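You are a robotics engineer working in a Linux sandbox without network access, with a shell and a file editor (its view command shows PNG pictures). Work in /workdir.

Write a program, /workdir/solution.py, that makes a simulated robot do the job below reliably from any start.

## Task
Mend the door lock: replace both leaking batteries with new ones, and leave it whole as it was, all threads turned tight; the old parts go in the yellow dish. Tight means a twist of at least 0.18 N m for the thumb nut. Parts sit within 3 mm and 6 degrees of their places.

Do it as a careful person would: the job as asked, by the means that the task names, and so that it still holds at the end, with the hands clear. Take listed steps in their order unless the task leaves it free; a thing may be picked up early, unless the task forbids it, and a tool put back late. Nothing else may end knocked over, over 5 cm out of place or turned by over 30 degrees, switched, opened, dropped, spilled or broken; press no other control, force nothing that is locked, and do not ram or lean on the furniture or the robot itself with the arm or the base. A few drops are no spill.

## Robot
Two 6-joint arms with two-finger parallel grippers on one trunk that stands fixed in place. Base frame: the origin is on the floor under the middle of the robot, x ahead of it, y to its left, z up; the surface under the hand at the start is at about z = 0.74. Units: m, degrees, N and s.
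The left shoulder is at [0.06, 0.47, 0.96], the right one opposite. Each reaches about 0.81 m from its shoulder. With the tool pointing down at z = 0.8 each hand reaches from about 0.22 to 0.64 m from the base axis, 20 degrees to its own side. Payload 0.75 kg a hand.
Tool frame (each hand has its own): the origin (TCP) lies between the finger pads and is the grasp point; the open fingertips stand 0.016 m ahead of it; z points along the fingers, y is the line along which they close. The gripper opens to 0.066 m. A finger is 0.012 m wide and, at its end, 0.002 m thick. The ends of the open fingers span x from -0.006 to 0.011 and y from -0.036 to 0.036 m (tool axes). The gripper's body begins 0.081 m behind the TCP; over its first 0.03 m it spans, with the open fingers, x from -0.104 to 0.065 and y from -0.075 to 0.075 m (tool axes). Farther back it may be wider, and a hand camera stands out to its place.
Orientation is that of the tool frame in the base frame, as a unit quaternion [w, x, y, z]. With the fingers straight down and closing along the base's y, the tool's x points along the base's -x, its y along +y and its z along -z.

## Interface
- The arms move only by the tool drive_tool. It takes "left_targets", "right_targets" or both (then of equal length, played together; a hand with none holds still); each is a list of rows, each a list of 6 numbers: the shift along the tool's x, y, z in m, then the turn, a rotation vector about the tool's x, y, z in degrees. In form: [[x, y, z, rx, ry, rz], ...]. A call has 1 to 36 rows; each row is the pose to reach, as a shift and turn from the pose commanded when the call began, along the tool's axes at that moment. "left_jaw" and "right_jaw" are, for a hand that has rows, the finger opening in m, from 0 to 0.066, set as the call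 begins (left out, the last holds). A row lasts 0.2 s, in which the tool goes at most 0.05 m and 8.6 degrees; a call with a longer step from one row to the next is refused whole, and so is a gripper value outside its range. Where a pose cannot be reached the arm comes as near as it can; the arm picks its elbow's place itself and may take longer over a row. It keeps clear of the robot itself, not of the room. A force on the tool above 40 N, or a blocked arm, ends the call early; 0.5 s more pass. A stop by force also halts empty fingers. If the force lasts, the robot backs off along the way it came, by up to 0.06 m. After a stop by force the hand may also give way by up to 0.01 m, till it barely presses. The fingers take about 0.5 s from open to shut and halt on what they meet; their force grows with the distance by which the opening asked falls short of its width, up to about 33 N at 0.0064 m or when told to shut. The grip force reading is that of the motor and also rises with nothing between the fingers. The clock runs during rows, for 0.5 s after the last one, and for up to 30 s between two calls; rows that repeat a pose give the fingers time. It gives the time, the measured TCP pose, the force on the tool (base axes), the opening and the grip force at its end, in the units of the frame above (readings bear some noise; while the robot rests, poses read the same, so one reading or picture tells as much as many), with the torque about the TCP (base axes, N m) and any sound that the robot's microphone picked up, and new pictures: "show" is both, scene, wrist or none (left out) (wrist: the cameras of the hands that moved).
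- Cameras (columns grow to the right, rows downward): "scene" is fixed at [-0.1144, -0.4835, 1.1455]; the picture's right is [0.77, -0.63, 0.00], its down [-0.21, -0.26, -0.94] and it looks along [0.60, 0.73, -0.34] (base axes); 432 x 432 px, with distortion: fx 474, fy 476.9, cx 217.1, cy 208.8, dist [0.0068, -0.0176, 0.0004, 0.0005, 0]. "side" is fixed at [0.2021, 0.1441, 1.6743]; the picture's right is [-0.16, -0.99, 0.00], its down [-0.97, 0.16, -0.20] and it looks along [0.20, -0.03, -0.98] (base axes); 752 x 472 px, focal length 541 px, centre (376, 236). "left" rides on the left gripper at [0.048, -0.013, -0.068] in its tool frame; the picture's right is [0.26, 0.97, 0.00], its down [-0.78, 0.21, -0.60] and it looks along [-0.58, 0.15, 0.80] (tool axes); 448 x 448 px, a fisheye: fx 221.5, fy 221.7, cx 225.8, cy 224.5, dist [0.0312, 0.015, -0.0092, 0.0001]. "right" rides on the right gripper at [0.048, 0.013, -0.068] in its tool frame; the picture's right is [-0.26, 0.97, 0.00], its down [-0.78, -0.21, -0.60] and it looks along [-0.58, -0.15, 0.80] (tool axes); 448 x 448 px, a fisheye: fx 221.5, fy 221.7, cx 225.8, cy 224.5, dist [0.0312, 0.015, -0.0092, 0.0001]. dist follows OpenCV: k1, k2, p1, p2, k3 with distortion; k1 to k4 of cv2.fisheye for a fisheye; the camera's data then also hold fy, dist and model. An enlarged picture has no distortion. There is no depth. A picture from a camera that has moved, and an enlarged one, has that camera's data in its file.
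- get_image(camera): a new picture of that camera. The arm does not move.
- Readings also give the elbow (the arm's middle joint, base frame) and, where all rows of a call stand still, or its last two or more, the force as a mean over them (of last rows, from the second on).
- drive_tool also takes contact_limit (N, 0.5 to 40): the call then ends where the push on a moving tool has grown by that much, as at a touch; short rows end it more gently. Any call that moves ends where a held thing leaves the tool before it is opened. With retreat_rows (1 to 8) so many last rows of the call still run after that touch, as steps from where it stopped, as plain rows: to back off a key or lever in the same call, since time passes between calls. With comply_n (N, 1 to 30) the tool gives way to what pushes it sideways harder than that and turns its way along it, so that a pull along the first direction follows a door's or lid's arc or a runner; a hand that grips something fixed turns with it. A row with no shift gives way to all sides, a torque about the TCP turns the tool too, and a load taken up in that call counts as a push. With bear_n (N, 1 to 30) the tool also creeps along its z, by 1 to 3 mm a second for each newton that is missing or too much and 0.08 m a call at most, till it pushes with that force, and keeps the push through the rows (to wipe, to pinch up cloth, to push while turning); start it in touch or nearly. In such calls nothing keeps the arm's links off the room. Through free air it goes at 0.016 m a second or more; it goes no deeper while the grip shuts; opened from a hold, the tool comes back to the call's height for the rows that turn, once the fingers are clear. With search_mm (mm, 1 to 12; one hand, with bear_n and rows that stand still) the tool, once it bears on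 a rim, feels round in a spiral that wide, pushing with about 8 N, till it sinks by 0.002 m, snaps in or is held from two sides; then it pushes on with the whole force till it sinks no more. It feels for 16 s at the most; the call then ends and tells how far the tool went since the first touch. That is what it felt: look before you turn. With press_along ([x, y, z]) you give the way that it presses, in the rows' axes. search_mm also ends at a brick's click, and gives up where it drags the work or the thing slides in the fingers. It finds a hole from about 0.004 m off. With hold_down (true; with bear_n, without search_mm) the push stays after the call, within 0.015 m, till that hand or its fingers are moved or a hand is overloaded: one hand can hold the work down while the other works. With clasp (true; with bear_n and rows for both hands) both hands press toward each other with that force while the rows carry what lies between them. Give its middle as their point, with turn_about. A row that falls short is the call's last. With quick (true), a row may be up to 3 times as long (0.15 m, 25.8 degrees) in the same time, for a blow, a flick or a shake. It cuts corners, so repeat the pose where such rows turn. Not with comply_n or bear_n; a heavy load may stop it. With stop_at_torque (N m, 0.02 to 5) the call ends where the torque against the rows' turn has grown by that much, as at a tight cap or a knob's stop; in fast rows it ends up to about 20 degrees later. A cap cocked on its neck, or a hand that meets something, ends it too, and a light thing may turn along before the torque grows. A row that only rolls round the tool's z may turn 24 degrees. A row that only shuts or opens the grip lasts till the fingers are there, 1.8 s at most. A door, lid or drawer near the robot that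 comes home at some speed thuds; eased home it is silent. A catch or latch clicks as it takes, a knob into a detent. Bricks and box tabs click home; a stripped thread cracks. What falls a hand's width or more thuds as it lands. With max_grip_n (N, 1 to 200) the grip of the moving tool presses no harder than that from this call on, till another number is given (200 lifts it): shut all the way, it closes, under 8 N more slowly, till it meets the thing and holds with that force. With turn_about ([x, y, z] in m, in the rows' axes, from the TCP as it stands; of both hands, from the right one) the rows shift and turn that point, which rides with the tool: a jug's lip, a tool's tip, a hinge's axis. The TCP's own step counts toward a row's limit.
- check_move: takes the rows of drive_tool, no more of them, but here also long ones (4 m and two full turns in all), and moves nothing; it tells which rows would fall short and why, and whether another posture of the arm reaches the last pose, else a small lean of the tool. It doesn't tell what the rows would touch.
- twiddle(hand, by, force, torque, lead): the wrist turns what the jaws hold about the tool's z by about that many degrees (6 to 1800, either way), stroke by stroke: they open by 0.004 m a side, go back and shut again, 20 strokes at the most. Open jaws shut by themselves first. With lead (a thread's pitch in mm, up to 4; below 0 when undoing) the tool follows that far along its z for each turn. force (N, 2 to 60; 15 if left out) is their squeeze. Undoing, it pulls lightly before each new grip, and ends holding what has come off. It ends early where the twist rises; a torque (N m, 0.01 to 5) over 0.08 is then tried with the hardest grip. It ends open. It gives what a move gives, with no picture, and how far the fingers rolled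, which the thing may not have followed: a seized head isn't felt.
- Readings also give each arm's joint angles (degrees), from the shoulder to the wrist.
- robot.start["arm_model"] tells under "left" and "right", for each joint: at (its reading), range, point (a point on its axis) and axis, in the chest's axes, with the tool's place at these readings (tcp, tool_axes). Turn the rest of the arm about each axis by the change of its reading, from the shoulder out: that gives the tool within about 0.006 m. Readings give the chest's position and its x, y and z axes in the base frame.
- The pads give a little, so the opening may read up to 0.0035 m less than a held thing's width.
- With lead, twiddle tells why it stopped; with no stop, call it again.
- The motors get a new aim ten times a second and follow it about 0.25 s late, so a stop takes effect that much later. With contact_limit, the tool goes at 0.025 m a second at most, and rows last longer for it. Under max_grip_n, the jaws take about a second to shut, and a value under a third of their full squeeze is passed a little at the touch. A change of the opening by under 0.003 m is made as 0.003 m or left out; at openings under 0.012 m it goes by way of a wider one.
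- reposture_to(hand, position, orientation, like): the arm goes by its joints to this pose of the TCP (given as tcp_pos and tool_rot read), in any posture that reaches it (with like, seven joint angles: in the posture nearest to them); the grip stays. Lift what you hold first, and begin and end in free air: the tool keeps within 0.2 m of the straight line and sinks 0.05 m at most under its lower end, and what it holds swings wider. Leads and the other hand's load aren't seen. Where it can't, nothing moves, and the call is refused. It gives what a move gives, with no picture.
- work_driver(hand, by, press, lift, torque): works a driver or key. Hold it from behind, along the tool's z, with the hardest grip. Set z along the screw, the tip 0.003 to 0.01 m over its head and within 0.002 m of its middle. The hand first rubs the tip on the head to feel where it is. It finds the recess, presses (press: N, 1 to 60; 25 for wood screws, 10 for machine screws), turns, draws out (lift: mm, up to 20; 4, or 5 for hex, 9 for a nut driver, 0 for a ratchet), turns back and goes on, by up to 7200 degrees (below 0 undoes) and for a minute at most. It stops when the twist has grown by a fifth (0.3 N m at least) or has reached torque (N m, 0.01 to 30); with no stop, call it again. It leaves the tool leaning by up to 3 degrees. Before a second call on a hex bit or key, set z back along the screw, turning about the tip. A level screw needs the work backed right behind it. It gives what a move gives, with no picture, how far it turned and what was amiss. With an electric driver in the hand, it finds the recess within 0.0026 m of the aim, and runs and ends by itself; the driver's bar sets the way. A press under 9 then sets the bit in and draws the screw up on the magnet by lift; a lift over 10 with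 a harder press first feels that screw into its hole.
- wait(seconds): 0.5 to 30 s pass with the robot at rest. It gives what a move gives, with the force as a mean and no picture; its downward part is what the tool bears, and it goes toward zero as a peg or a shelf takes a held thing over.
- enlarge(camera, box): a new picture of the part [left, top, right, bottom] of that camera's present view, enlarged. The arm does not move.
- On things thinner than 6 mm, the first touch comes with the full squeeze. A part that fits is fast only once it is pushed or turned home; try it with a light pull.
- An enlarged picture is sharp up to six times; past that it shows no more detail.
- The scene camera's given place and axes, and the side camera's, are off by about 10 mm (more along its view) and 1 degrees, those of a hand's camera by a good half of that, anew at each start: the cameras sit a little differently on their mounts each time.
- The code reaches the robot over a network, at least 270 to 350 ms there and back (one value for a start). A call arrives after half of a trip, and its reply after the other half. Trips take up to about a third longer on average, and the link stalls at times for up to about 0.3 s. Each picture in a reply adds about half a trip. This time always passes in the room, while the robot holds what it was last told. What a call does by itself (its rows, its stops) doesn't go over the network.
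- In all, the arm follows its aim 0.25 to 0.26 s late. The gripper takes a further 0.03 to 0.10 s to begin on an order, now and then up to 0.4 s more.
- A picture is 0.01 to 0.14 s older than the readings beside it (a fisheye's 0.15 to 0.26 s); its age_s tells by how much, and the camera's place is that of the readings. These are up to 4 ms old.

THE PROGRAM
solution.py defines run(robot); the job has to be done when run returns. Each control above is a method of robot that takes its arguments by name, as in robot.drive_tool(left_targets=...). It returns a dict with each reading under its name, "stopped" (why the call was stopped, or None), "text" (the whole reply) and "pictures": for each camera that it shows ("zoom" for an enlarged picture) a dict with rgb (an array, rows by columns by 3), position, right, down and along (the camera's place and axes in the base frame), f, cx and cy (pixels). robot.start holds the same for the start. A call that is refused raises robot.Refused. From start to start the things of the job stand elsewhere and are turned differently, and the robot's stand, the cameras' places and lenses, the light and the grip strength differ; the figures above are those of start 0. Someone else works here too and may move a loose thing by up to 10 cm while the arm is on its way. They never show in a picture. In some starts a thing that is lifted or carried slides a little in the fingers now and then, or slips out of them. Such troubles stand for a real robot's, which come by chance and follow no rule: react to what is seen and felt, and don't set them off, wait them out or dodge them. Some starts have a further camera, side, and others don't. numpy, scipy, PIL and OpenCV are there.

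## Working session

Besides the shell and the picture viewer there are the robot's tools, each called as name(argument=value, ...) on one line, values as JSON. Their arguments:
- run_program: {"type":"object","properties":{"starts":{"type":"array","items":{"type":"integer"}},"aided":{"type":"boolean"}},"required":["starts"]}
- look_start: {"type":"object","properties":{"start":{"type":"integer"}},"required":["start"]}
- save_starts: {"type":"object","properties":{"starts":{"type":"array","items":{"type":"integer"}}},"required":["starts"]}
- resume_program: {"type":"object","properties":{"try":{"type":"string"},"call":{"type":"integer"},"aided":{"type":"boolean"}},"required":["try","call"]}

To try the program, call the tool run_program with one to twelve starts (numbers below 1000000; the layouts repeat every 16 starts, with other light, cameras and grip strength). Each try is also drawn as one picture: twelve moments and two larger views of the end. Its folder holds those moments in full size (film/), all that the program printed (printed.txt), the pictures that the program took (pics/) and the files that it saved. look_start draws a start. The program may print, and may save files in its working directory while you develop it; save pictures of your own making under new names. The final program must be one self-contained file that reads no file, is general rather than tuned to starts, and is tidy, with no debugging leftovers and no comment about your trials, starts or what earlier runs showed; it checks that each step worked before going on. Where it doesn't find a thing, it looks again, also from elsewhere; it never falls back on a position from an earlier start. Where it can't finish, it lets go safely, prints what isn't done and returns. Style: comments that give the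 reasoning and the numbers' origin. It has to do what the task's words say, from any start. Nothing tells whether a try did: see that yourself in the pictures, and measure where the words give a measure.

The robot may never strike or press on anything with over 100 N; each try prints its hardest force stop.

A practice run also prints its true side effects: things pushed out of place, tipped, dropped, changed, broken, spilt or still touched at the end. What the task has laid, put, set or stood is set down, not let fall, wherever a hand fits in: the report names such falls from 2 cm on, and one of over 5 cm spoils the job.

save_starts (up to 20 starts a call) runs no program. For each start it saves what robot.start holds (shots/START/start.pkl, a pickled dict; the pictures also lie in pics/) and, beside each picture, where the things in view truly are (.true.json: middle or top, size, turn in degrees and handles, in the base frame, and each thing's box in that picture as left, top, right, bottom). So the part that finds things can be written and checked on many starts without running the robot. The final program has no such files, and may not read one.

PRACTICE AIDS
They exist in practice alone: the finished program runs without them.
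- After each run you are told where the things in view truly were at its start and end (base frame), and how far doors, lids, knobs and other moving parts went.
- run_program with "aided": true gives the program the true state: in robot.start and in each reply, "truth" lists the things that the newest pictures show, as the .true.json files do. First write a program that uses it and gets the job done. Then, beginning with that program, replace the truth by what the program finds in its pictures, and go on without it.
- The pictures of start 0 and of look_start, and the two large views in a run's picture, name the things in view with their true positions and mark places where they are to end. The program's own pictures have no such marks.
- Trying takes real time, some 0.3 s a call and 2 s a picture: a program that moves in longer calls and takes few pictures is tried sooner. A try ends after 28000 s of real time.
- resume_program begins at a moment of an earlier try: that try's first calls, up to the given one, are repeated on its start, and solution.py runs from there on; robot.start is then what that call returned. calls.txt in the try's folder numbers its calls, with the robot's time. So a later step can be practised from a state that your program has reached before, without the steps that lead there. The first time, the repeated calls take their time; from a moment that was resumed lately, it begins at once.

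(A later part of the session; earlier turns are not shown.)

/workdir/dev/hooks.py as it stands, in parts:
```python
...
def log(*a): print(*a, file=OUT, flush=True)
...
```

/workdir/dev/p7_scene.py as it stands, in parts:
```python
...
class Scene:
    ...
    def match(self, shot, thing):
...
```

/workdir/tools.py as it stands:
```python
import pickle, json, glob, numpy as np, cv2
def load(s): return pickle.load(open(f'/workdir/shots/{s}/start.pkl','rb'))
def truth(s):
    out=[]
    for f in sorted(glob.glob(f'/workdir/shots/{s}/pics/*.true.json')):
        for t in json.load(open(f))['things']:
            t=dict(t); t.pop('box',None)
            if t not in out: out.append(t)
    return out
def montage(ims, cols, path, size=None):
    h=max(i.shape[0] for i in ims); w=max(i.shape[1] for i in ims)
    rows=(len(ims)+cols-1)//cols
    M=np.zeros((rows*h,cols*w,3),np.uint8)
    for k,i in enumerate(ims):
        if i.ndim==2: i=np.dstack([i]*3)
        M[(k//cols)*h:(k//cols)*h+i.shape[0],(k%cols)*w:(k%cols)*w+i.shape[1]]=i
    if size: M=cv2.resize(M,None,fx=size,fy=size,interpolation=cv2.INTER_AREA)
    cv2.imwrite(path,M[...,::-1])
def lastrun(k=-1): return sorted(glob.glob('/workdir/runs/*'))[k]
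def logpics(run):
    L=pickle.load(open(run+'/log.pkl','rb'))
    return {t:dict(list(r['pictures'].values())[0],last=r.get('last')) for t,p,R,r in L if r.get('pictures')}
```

View /workdir/m.png

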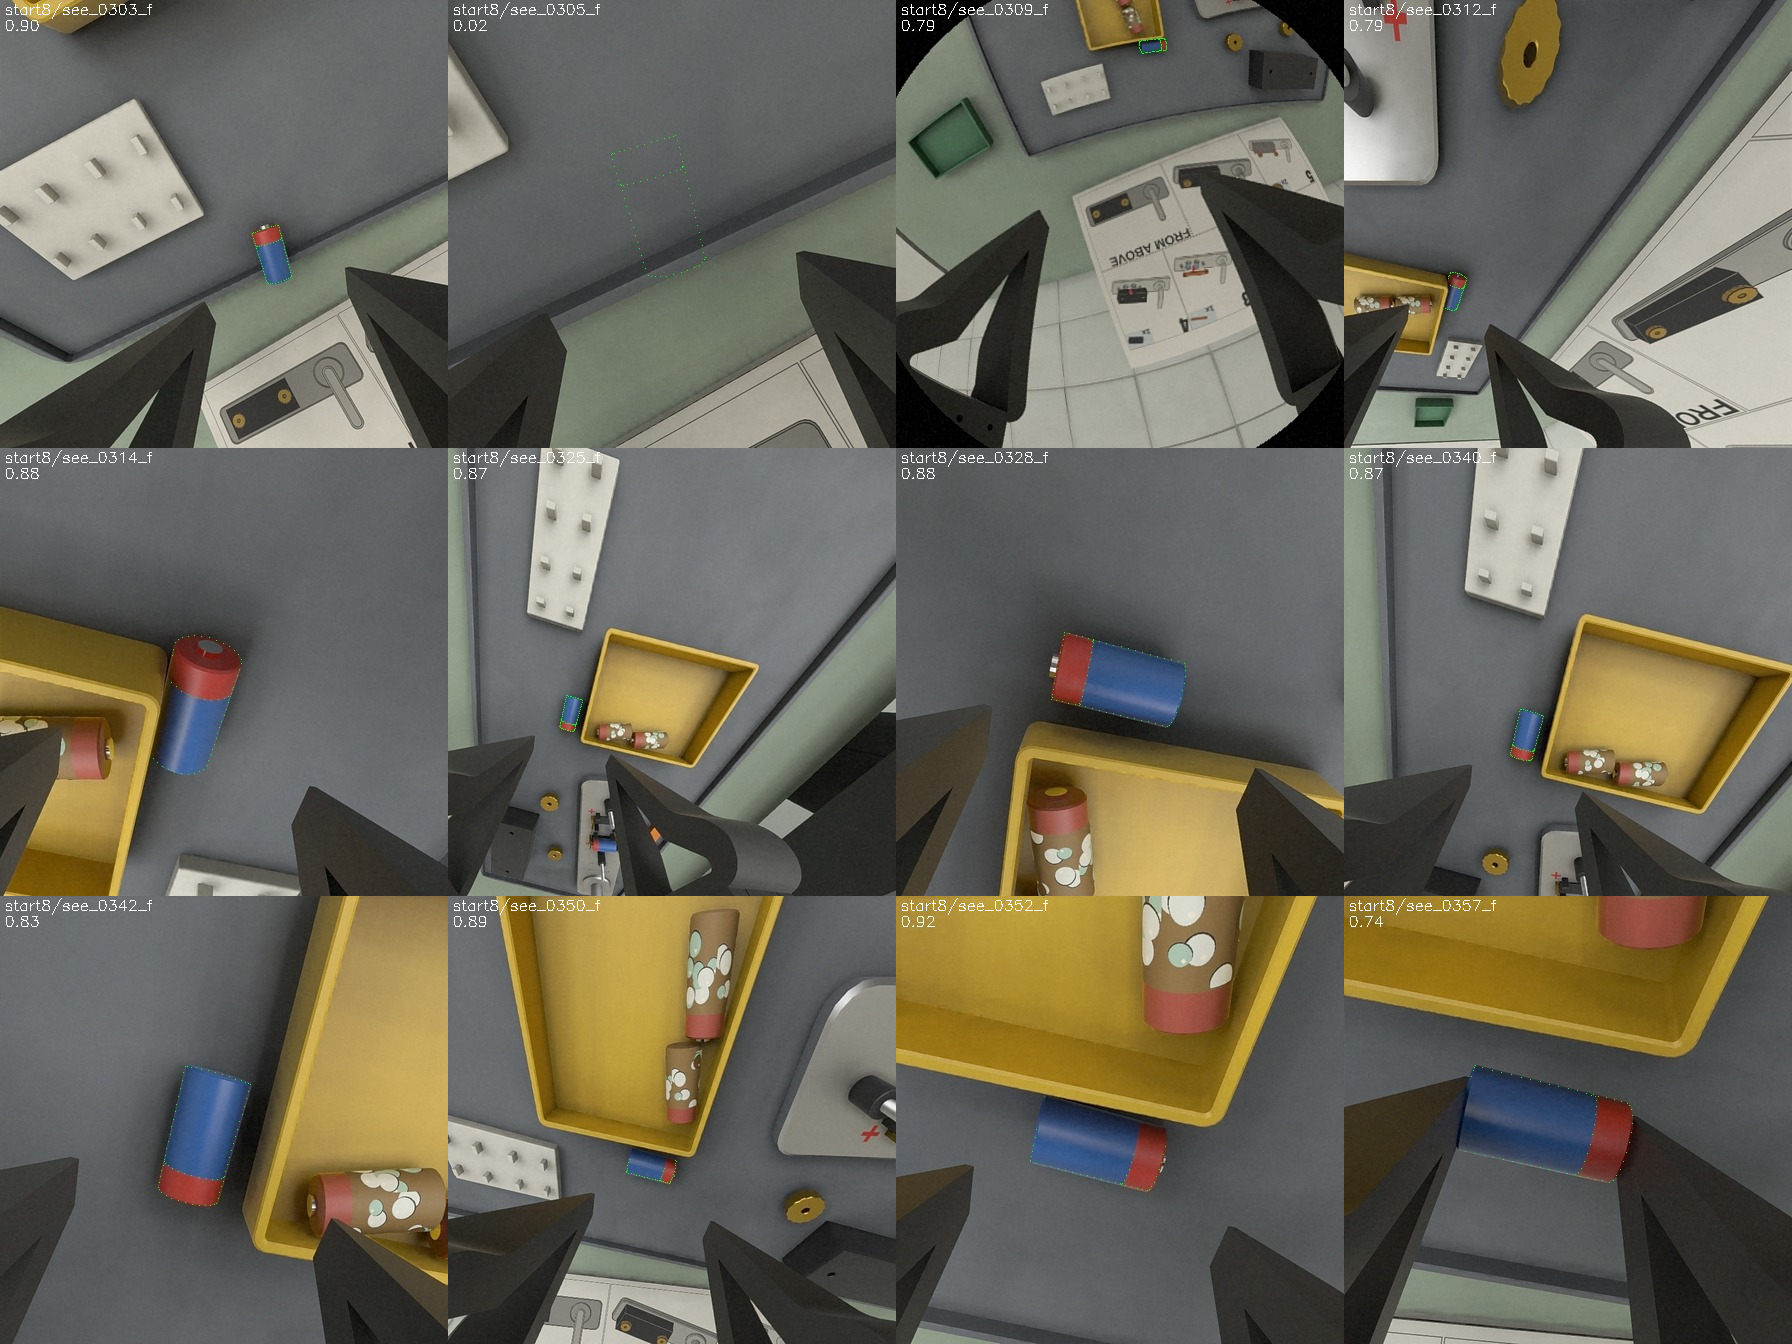

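```bash
cd /workdir && grep -n "SEATED\|SETB\|stopped" runs/022_start6/log.txt | cut -c1-150; grep -B6 "SETBACK.*slipped" runs/022_start8/log.txt | cut -c1-170 | head -32; python3 - <<'E'
import glob,cv2,pickle
from tools import *
fs=sorted(glob.glob('runs/022_start6/see_*fresh*'))[-1:]+sorted(glob.glob('runs/022_start6/see_*leak*'))[:1]+sorted(glob.glob('runs/022_start4/see_*tray*'))[:2]
ims=[]
for f in fs:
    im=cv2.imread(f)[...,::-1].copy(); cv2.putText(im,f[9:26],(4,14),0,.5,(255,255,255),1); ims.append(im)
montage(ims,4,'m.png')
E
```

```text
279:      SEATED fresh cell 0.90 h 0.0 [ 0.35 -0.32  0.64] [-0.    1.   -0.58]
323:      SEATED fresh cell 0.91 h 0.0 [ 0.5  -0.29  0.16] [-0.    0.94 -0.55]
   see #1708 l fresh cell share 0.89 n 73 moved [ 0.2 -0.3  0.2] [-0. -0. -0.]
   grip fresh cell 1.60 (270, 0, False) left
   see #1710 l fresh cell share 0.90 n 73 moved [0.2 0.2 0. ] [-0.  -0.   0.1]
   at grip #1713 t 3392 p [465.25 175.23 765.92] err [-0.09  0.34  1.63] rot [-0.07 -0.09  0.13] w 44.3 F [ 0.1  0.9 -1.6] q6 38
      shut #1714 t 3394 p [465.37 175.12 767.03]  w 31.4 F [ 0.  -0.2  0.1] q6 38
   #1715 drive_tool: stopped in row 4 (left hand): the held thing left the tool; the commanded pose is now the measured one []
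SETBACK the fresh cell slipped out of the fingers
--
   see #1888 l fresh cell share 0.89 n 73 moved [0.1 0.2 0.2] [ 0.  0. -0.]
   grip fresh cell 1.59 (270, 0, False) left
   see #1890 l fresh cell share 0.88 n 73 moved [-0.3 -0.2 -0.1] [ 0. -0. -0.]
   at grip #1897 t 3747 p [467.3  174.03 765.86] err [ 0.87 -0.65  1.63] rot [-0.23 -0.26  0.18] w 44.3 F [-7.2  5.6 -0.5] q6 38
      shut #1898 t 3749 p [467.53 173.61 767.15]  w 31.3 F [-5.6  4.9  0.9] q6 38
   #1899 drive_tool: stopped in row 4 (left hand): the held thing left the tool; the commanded pose is now the measured one []
SETBACK the fresh cell slipped out of the fingers
--
   see #2059 l fresh cell share 0.88 n 73 moved [ 0.1 -0.   0.2] [-0.  0.  0.]
   grip fresh cell 1.62 (270, 0, False) left
   see #2061 l fresh cell share 0.89 n 73 moved [-0.2 -0.2 -0.1] [0. 0. 0.]
   at grip #2065 t 4070 p [454.22 173.59 765.72] err [-0.28 -0.36  1.46] rot [ 0.05 -0.03  0.11] w 44.4 F [ 3.  -3.  -2.3] q6 49
      shut #2066 t 4072 p [454.62 173.3  766.11]  w 31.6 F [ 6.6 -4.8  0.5] q6 49
   #2067 drive_tool: stopped in row 3 (left hand): the force on the tool passed its limit at 40 N (the readings are from after the stop); the commanded pose is now the me
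SETBACK the fresh cell slipped out of the fingers
--
   see #2110 l fresh cell share 0.88 n 73 moved [0.3 0.1 0.3] [ 0. -0.  0.]
   grip fresh cell 1.62 (270, 0, False) left
   see #2112 l fresh cell share 0.88 n 73 moved [-0.3  0.  -0.1] [-0. -0. -0.]
   at grip #2115 t 4167 p [453.36 175.23 765.62] err [-0.53  0.21  1.52] rot [-0.04 -0.01  0.07] w 44.4 F [-5.5  4.8 -1.1] q6 49
      shut #2116 t 4169 p [453.48 174.56 766.44]  w 31.4 F [-0.5  0.6 -0.3] q6 49
   #2117 drive_tool: stopped in row 3 (left hand): the held thing left the tool; the commanded pose is now the measured one []
SETBACK the fresh cell slipped out of the fingers
```

View /workdir/m.png

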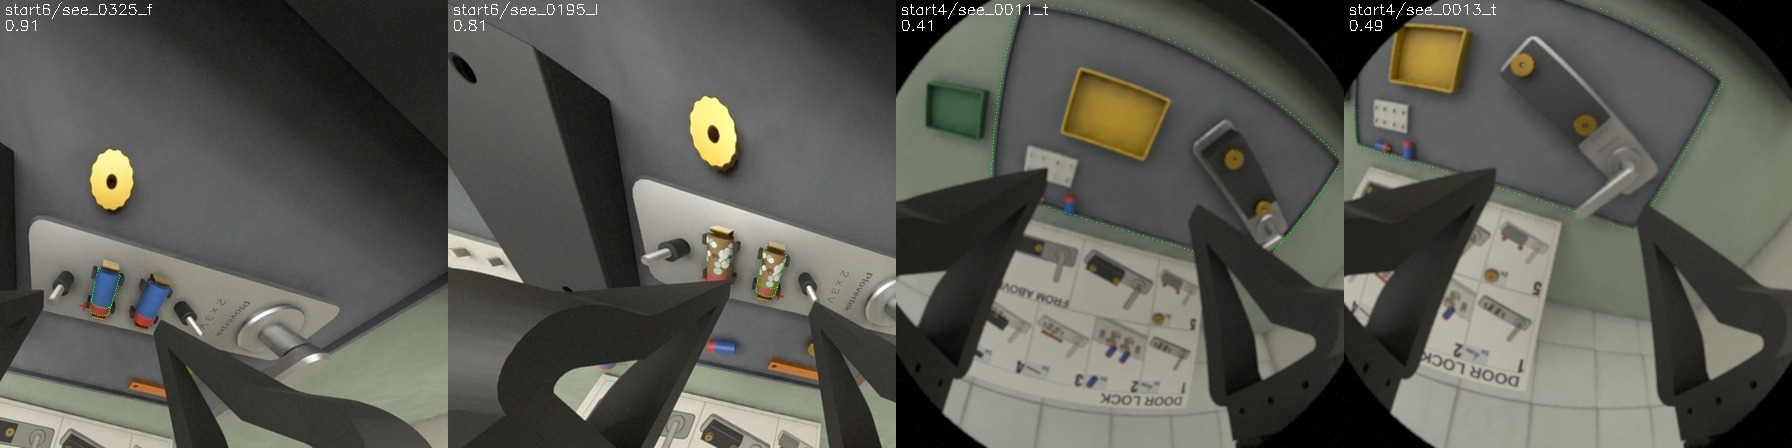

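```bash
cd /workdir && for s in 1 2 3 5 6 7 8; do echo == $s; sed '/STEP 7/,$d' runs/022_start$s/log.txt | awk '/nut height/{printf "%s ",$3} /twist/{printf "t%s ",$2} /lock moved/{printf "| %.2f ", $3; $1=$2=$3=""; print} /heard/{printf "%s ",$NF}' | cut -c1-150; done; grep -h " down #\|at grip" runs/022_start[2356]/log.txt | sed 's/.*err/err/' | cut -c1-24 | tr '\n' ' ' | fold -w 200
```

```text
== 1
0.01 t0.31 t0.22 t0.15 t0.08 0.80 1.62 2.40 3.15 3.93 4.60 | 0.99    [2.34 2.62 0.68] [ 1.25 -1.22 -0.01]
0.13 t0.23 t0.17 t0.05 t0.04 1.04 2.04 2.99 3.89 4.79 5.32 | 0.98    [-0. -1.1 0.89] [-0.17 0.33 -0.3 ]
| 0.00    [0. 0. 0.] [ 0. -0. 0.]
== 2
0.10 t0.19 t0.09 t0.28 t0.16 0.98 1.91 2.87 4.08 5.22 5.50 | 0.98    [ 2. -1.44 1.33] [-0.47 -0.24 -0.14]
0.02 t0.10 t0.36 t0.26 t0.23 1.00 1.78 2.69 3.55 4.52 5.40 | 0.96    [-1.34 0.04 1.77] [0.96 0.49 0.45]
| 0.00    [0. 0. 0.] [ 0. 0. -0.]
| 0.90    [-0.05 -0.05 -0.6 ] [-0.82 -0.41 0.19]
pop'] | 0.84    [ 0.04 -0.55 -0.34] [-0.31 0.05 -0.2 ]
pop'] | 0.88    [-0.11 -0.83 -0.42] [-0.24 0.05 -0.1 ]
== 3
0.03 t0.35 t0.27 t0.14 t0.10 0.91 1.75 2.74 3.59 4.75 5.59 | 0.99    [-0.51 -0.34 0.17] [ 0.01 -0.04 -0.26]
0.00 t0.35 t0.27 t0.16 t0.17 0.78 1.61 2.40 3.24 3.93 4.81 | 0.96    [-2.05 1.96 2.54] [ 1.74 0.73 -0.27]
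| 0.00    [0. 0. 0.] [-0. 0. -0.]
| 0.84    [-0.13 -0.05 0.01] [ 0.29 -0.14 0.17]
pop'] | 0.84    [-0.13 -0.33 -0.34] [-0.02 0.12 -0.13]
pop'] | 0.89    [-0.28 -0.5 -0.48] [-0.08 -0.05 -0.07]
== 5
-0.02 t0.33 t0.20 t0.13 t0.02 0.74 1.61 2.54 3.31 4.10 4.95 | 0.99    [2.64 0.46 2.5 ] [-0.16 -0.32 0.61]
0.05 t0.24 t0.10 t0.26 t0.20 0.75 1.58 2.37 3.11 3.96 4.60 | 0.95    [-1.68 1.54 2.34] [ 1.79 0.81 -0.31]
| 0.00    [ 0. -0. 0.] [-0. 0. 0.]
| 0.72    [0.11 0.11 0.4 ] [ 0.48 -0.01 0.06]
pop'] | 0.86    [-0.34 -0.29 -0.11] [-0.27 0.1 -0.03]
pop'] | 0.87    [-0.64 0.28 0.11] [ 0.03 0.08 -0.03]
== 6
0.10 t0.16 t0.17 t0.02 t0.04 1.05 1.86 2.70 3.57 4.31 5.20 | 0.98    [-0.09 0.59 -0.01] [1.3 0.88 1.42]
0.08 t0.26 t0.11 t0.35 t0.30 0.97 1.72 2.47 3.18 4.08 4.89 | 0.98    [-1.29 1.63 3.95] [ 1.43 -0.25 -0.35]
| 0.00    [0. 0. 0.] [-0. 0. 0.]
| 0.90    [-0.04 -0.3 0.91] [-0.04 -0.23 0.22]
pop'] | 0.87    [-0.58 -0.37 0.11] [-0.14 0.02 -0.02]
pop'] | 0.88    [-0.49 -2.01 -0.07] [-0.1 0.02 -0.66]
snap'] 
== 7
0.05 t0.28 t0.18 t0.33 t0.21 0.93 1.91 2.86 3.86 4.80 5.45 | 1.00    [-0.22 -0.34 -0.01] [-0. -0.02 -0.05]
-0.02 t0.26 t0.30 t0.24 t0.09 0.80 1.60 2.43 3.10 3.91 4.73 | 0.94    [-1.81 1.4 2.51] [ 1.31 0.83 -0.1 ]
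| 0.00    [ 0. -0. 0.] [-0. 0. -0.]
== 8
0.02 t0.18 t0.10 t0.01 t0.01 0.87 1.65 2.54 3.32 4.21 5.14 | 0.99    [ 0.13 -0.9 2.88] [-0.35 0.08 0.13]
0.08 t0.21 t0.15 t0.36 t0.17 1.04 1.95 2.90 3.76 4.56 5.18 | 0.94    [-1.03 -0.99 1.17] [0.16 0.89 0.26]
| 0.00    [ 0. 0. -0.] [ 0. 0. -0.]
| 0.73    [-0.36 0.13 0.01] [ 0.14 -0.25 0.03]
pop'] | 0.86    [ 0.11 0.22 -0.03] [-0.63 0.38 0.1 ]
pop'] | 0.84    [ 0.2 -0.13 -0.09] [-0.5 0.32 0.02]
snap'] 
err [-0.18  0.05 -0.46]  err [-1.68  1.29 -1.76]  err [ 0.61 -0.73 -0.44]  err [ 0.29 -0.53 -1.4 ]  err [-1.52  0.68 -0.26]  err [ 1.11 -0.89  1.73]  err [ 0.93 -0.89 -0.48]  err [ 0.88 -0.98 -0.63]  
err [-1.22  0.89 -1.9 ]  err [ 0.11 -2.12  2.67]  err [-0.72  0.71 -0.85]  err [ 0.89 -0.63  5.42]  err [-0.85 -0.39 -0.66]  err [ 0.33  0.56 -0.4 ]  err [-0.67 -0.65 -1.67]  err [ 0.64 -0.56 -0.08]  
err [ 1.11  0.24 -1.82]  err [ 0.91 -0.42 -0.4 ]  err [ 1.77 -1.92 -1.46]  err [-0.1   1.57 -1.37]  err [ 0.46  0.92 -1.2 ]  err [ 0.27 -0.09 -0.82]  err [-1.19  2.78  1.09]  err [-0.24 -0.51  0.  ]  
err [1.45 0.81 2.92] rot err [ 0.3   0.49 -0.06]  err [ 0.05 -0.44  2.64]  err [ 1.53  1.61 -0.02]  err [-0.23  0.06  0.94]  err [-1.03  0.79 -1.04]  err [-0.65 -0.11  0.19]  err [ 0.1   0.7  -0.05]  
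err [ 0.44 -0.78  1.31]  err [ 0.47 -1.54  0.4 ]  err [-0.24 -0.13  2.09]  err [-1.11  0.83 -0.86]  err [-0.47  0.5   0.47]  err [-0.52  0.37  0.43]  err [ 1.03 -1.07  3.2 ]  err [-0.68 -0.07  0.6 ]  
err [-0.19  1.02 -0.24]  err [ 0.37 -0.3   0.48]  err [ 2.28 -3.89  2.72]  err [-0.9   1.52 -0.99]  err [ 0.78 -1.09 -0.06]  err [-0.25 -0.01 -0.76]  err [ 6.21 -1.99  4.73]  err [-0.7   0.75  0.04]  
err [ 0.09 -0.2   3.18]  err [ 0.53 -0.52  0.41]  err [ 0.39 -0.81  2.23]  err [-1.32  0.01 -1.04]  err [-1.48  0.7  -3.13]  err [-1.52 -0.87 -0.51]  err [0.44 0.23 0.83] rot err [ 0.68 -0.21  1.56]  
```

```bash
cd /workdir && python3 - <<'E'
import glob,re,collections,numpy as np
d=collections.defaultdict(list)
for f in glob.glob('runs/022_start[1-7]/log.txt')+['runs/020_start0/log.txt']:
    for l in open(f):
        m=re.match(r'\s+see #(\d+) (.) (.*?)\s+share (\S+) n (\d+)',l)
        if m and int(m[5])>0 and int(m[1])>20: d[m[3]].append((float(m[4]),f[5:16],m[1],m[5]))
for k,v in d.items():
    v.sort(); s=np.array([x[0] for x in v]); print(k,len(v),np.percentile(s,[2,10,50,90]).round(2),[x for x in v[:5]])
E
sed -n '/STEP 8/,/STEP 10/p' runs/020_start0/log.txt | grep "see #" | cut -c1-110
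```

```text
tray 18 [0.03 0.23 0.43 0.56] [(0.01, '022_start4/', '32', '125'), (0.07, '022_start2/', '265', '35'), (0.3, '020_start0/', '374', '73'), (0.33, '020_start0/', '241', '44'), (0.34, '022_start6/', '268', '75')]
lock 199 [0.72 0.77 0.84 0.93] [(0.69, '022_start5/', '172', '309'), (0.71, '020_start0/', '171', '302'), (0.71, '022_start3/', '31', '127'), (0.72, '020_start0/', '372', '305'), (0.72, '022_start3/', '45', '127')]
thumb nut 180 [0.85 0.88 0.95 0.98] [(0.81, '022_start3/', '81', '47'), (0.83, '022_start2/', '84', '46'), (0.84, '022_start2/', '149', '45'), (0.85, '022_start1/', '23', '56'), (0.85, '022_start2/', '147', '45')]
cover 30 [0.69 0.72 0.8  0.89] [(0.68, '020_start0/', '374', '204'), (0.7, '022_start3/', '179', '204'), (0.72, '022_start1/', '156', '185'), (0.72, '022_start6/', '166', '185'), (0.75, '020_start0/', '153', '190')]
strap 29 [0.84 0.86 0.93 0.96] [(0.82, '022_start3/', '193', '115'), (0.86, '020_start0/', '365', '91'), (0.86, '022_start2/', '192', '116'), (0.86, '022_start6/', '185', '105'), (0.87, '022_start3/', '195', '115')]
leaking cell 71 [0.42 0.45 0.66 0.8 ] [(0.36, '022_start2/', '262', '73'), (0.42, '022_start2/', '247', '42'), (0.42, '022_start2/', '247', '42'), (0.42, '022_start2/', '294', '36'), (0.44, '022_start2/', '224', '51')]
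yellow dish 15 [0.76 0.79 0.89 0.96] [(0.75, '020_start0/', '241', '26'), (0.77, '022_start2/', '218', '151'), (0.81, '022_start3/', '243', '166'), (0.81, '022_start5/', '207', '159'), (0.83, '020_start0/', '307', '192')]
cell rest 8 [0.94 0.95 0.98 0.99] [(0.94, '022_start6/', '240', '62'), (0.96, '022_start6/', '327', '89'), (0.97, '022_start6/', '268', '38'), (0.98, '020_start0/', '374', '86'), (0.99, '020_start0/', '241', '119')]
fresh cell 39 [0.8  0.82 0.89 0.94] [(0.8, '020_start0/', '250', '47'), (0.8, '020_start0/', '331', '47'), (0.81, '022_start6/', '280', '48'), (0.82, '020_start0/', '243', '74'), (0.82, '020_start0/', '289', '74')]
   see #345 l tray       share 0.37 n 95 moved [ 0.1 -3.3  2.1] [-0.4  0.1  0.5]
   see #345 l cell rest  share 0.00 n 0 moved [0. 0. 0.] [-0.  0. -0.]
   see #345 l yellow dish share 0.88 n 68 moved [-1.3 -3.9  2.6] [-0.2  0.3  0.4]
   see #345 l strap      share 0.95 n 168 moved [-2.4 -1.4  0.1] [-0.2  0.1 -0.3]
   see #347 l strap      share 0.95 n 168 moved [ 0.3  0.2 -0.1] [-0.1 -0.  -0.1]
   see #354 l strap      share 0.92 n 91 moved [ 0.6 -0.  -0.5] [-0.  -0.4 -0.1]
   see #358 l lock       share 0.79 n 134 moved [-0.7  0.1  0.5] [ 0.1  0.1 -0.2]
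   see #359 l strap      share 0.89 n 91 moved [-0.2 -0.1 -0.7] [ 0.1 -0.2 -0.1]
   see #364 l lock       share 0.78 n 127 moved [-0.1 -0.1  0. ] [ 0.1 -0.  -0.1]
   see #365 l strap      share 0.86 n 91 moved [-0.1 -0.  -0.1] [ 0.1 -0.  -0. ]
   see #372 l lock       share 0.72 n 305 moved [-0.   0.1 -0.7] [ 0.2  0.2 -0.1]
   see #372 l strap      share 0.96 n 141 moved [ 0.6  0.7 -1.7] [0.3 0.  0.1]
   see #374 l tray       share 0.30 n 73 moved [ 0.5 -1.3  0.3] [-0.3 -0.1  0.1]
   see #374 l cell rest  share 0.98 n 86 moved [-0.6 -2.2  1.9] [-0.3  0.1  0.1]
   see #374 l yellow dish share 0.93 n 215 moved [ 0.3  0.5 -0.3] [-0.3 -0.4 -0.2]
   see #374 l cover      share 0.68 n 204 moved [-0.7 -1.6 -0.5] [-0.1  0.2  0. ]
   see #376 l cover      share 0.78 n 204 moved [-0.2 -0.1 -0.9] [-0.   0.  -0.1]
   see #386 l cover      share 0.80 n 155 moved [-0.2 -0.1 -1.1] [-0.1 -0.4 -0.2]
   see #388 l lock       share 0.80 n 50 moved [-0.7 -1.3 -0.5] [-0.3  0.1  0.1]
   see #392 l cover      share 0.87 n 155 moved [ 0.1  0.1 -0. ] [-0.3  0.2  0.1]
   see #394 l cover      share 0.82 n 155 moved [-0.1  0.   0. ] [-0.1 -0.1  0.1]
   see #404 l lock       share 0.81 n 73 moved [-0.2  0.3 -0.4] [-0.   0.1 -0. ]
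   see #404 l cover      share 0.75 n 190 moved [-0.5 -0.4 -1. ] [-0.4  0.3  0.2]
```

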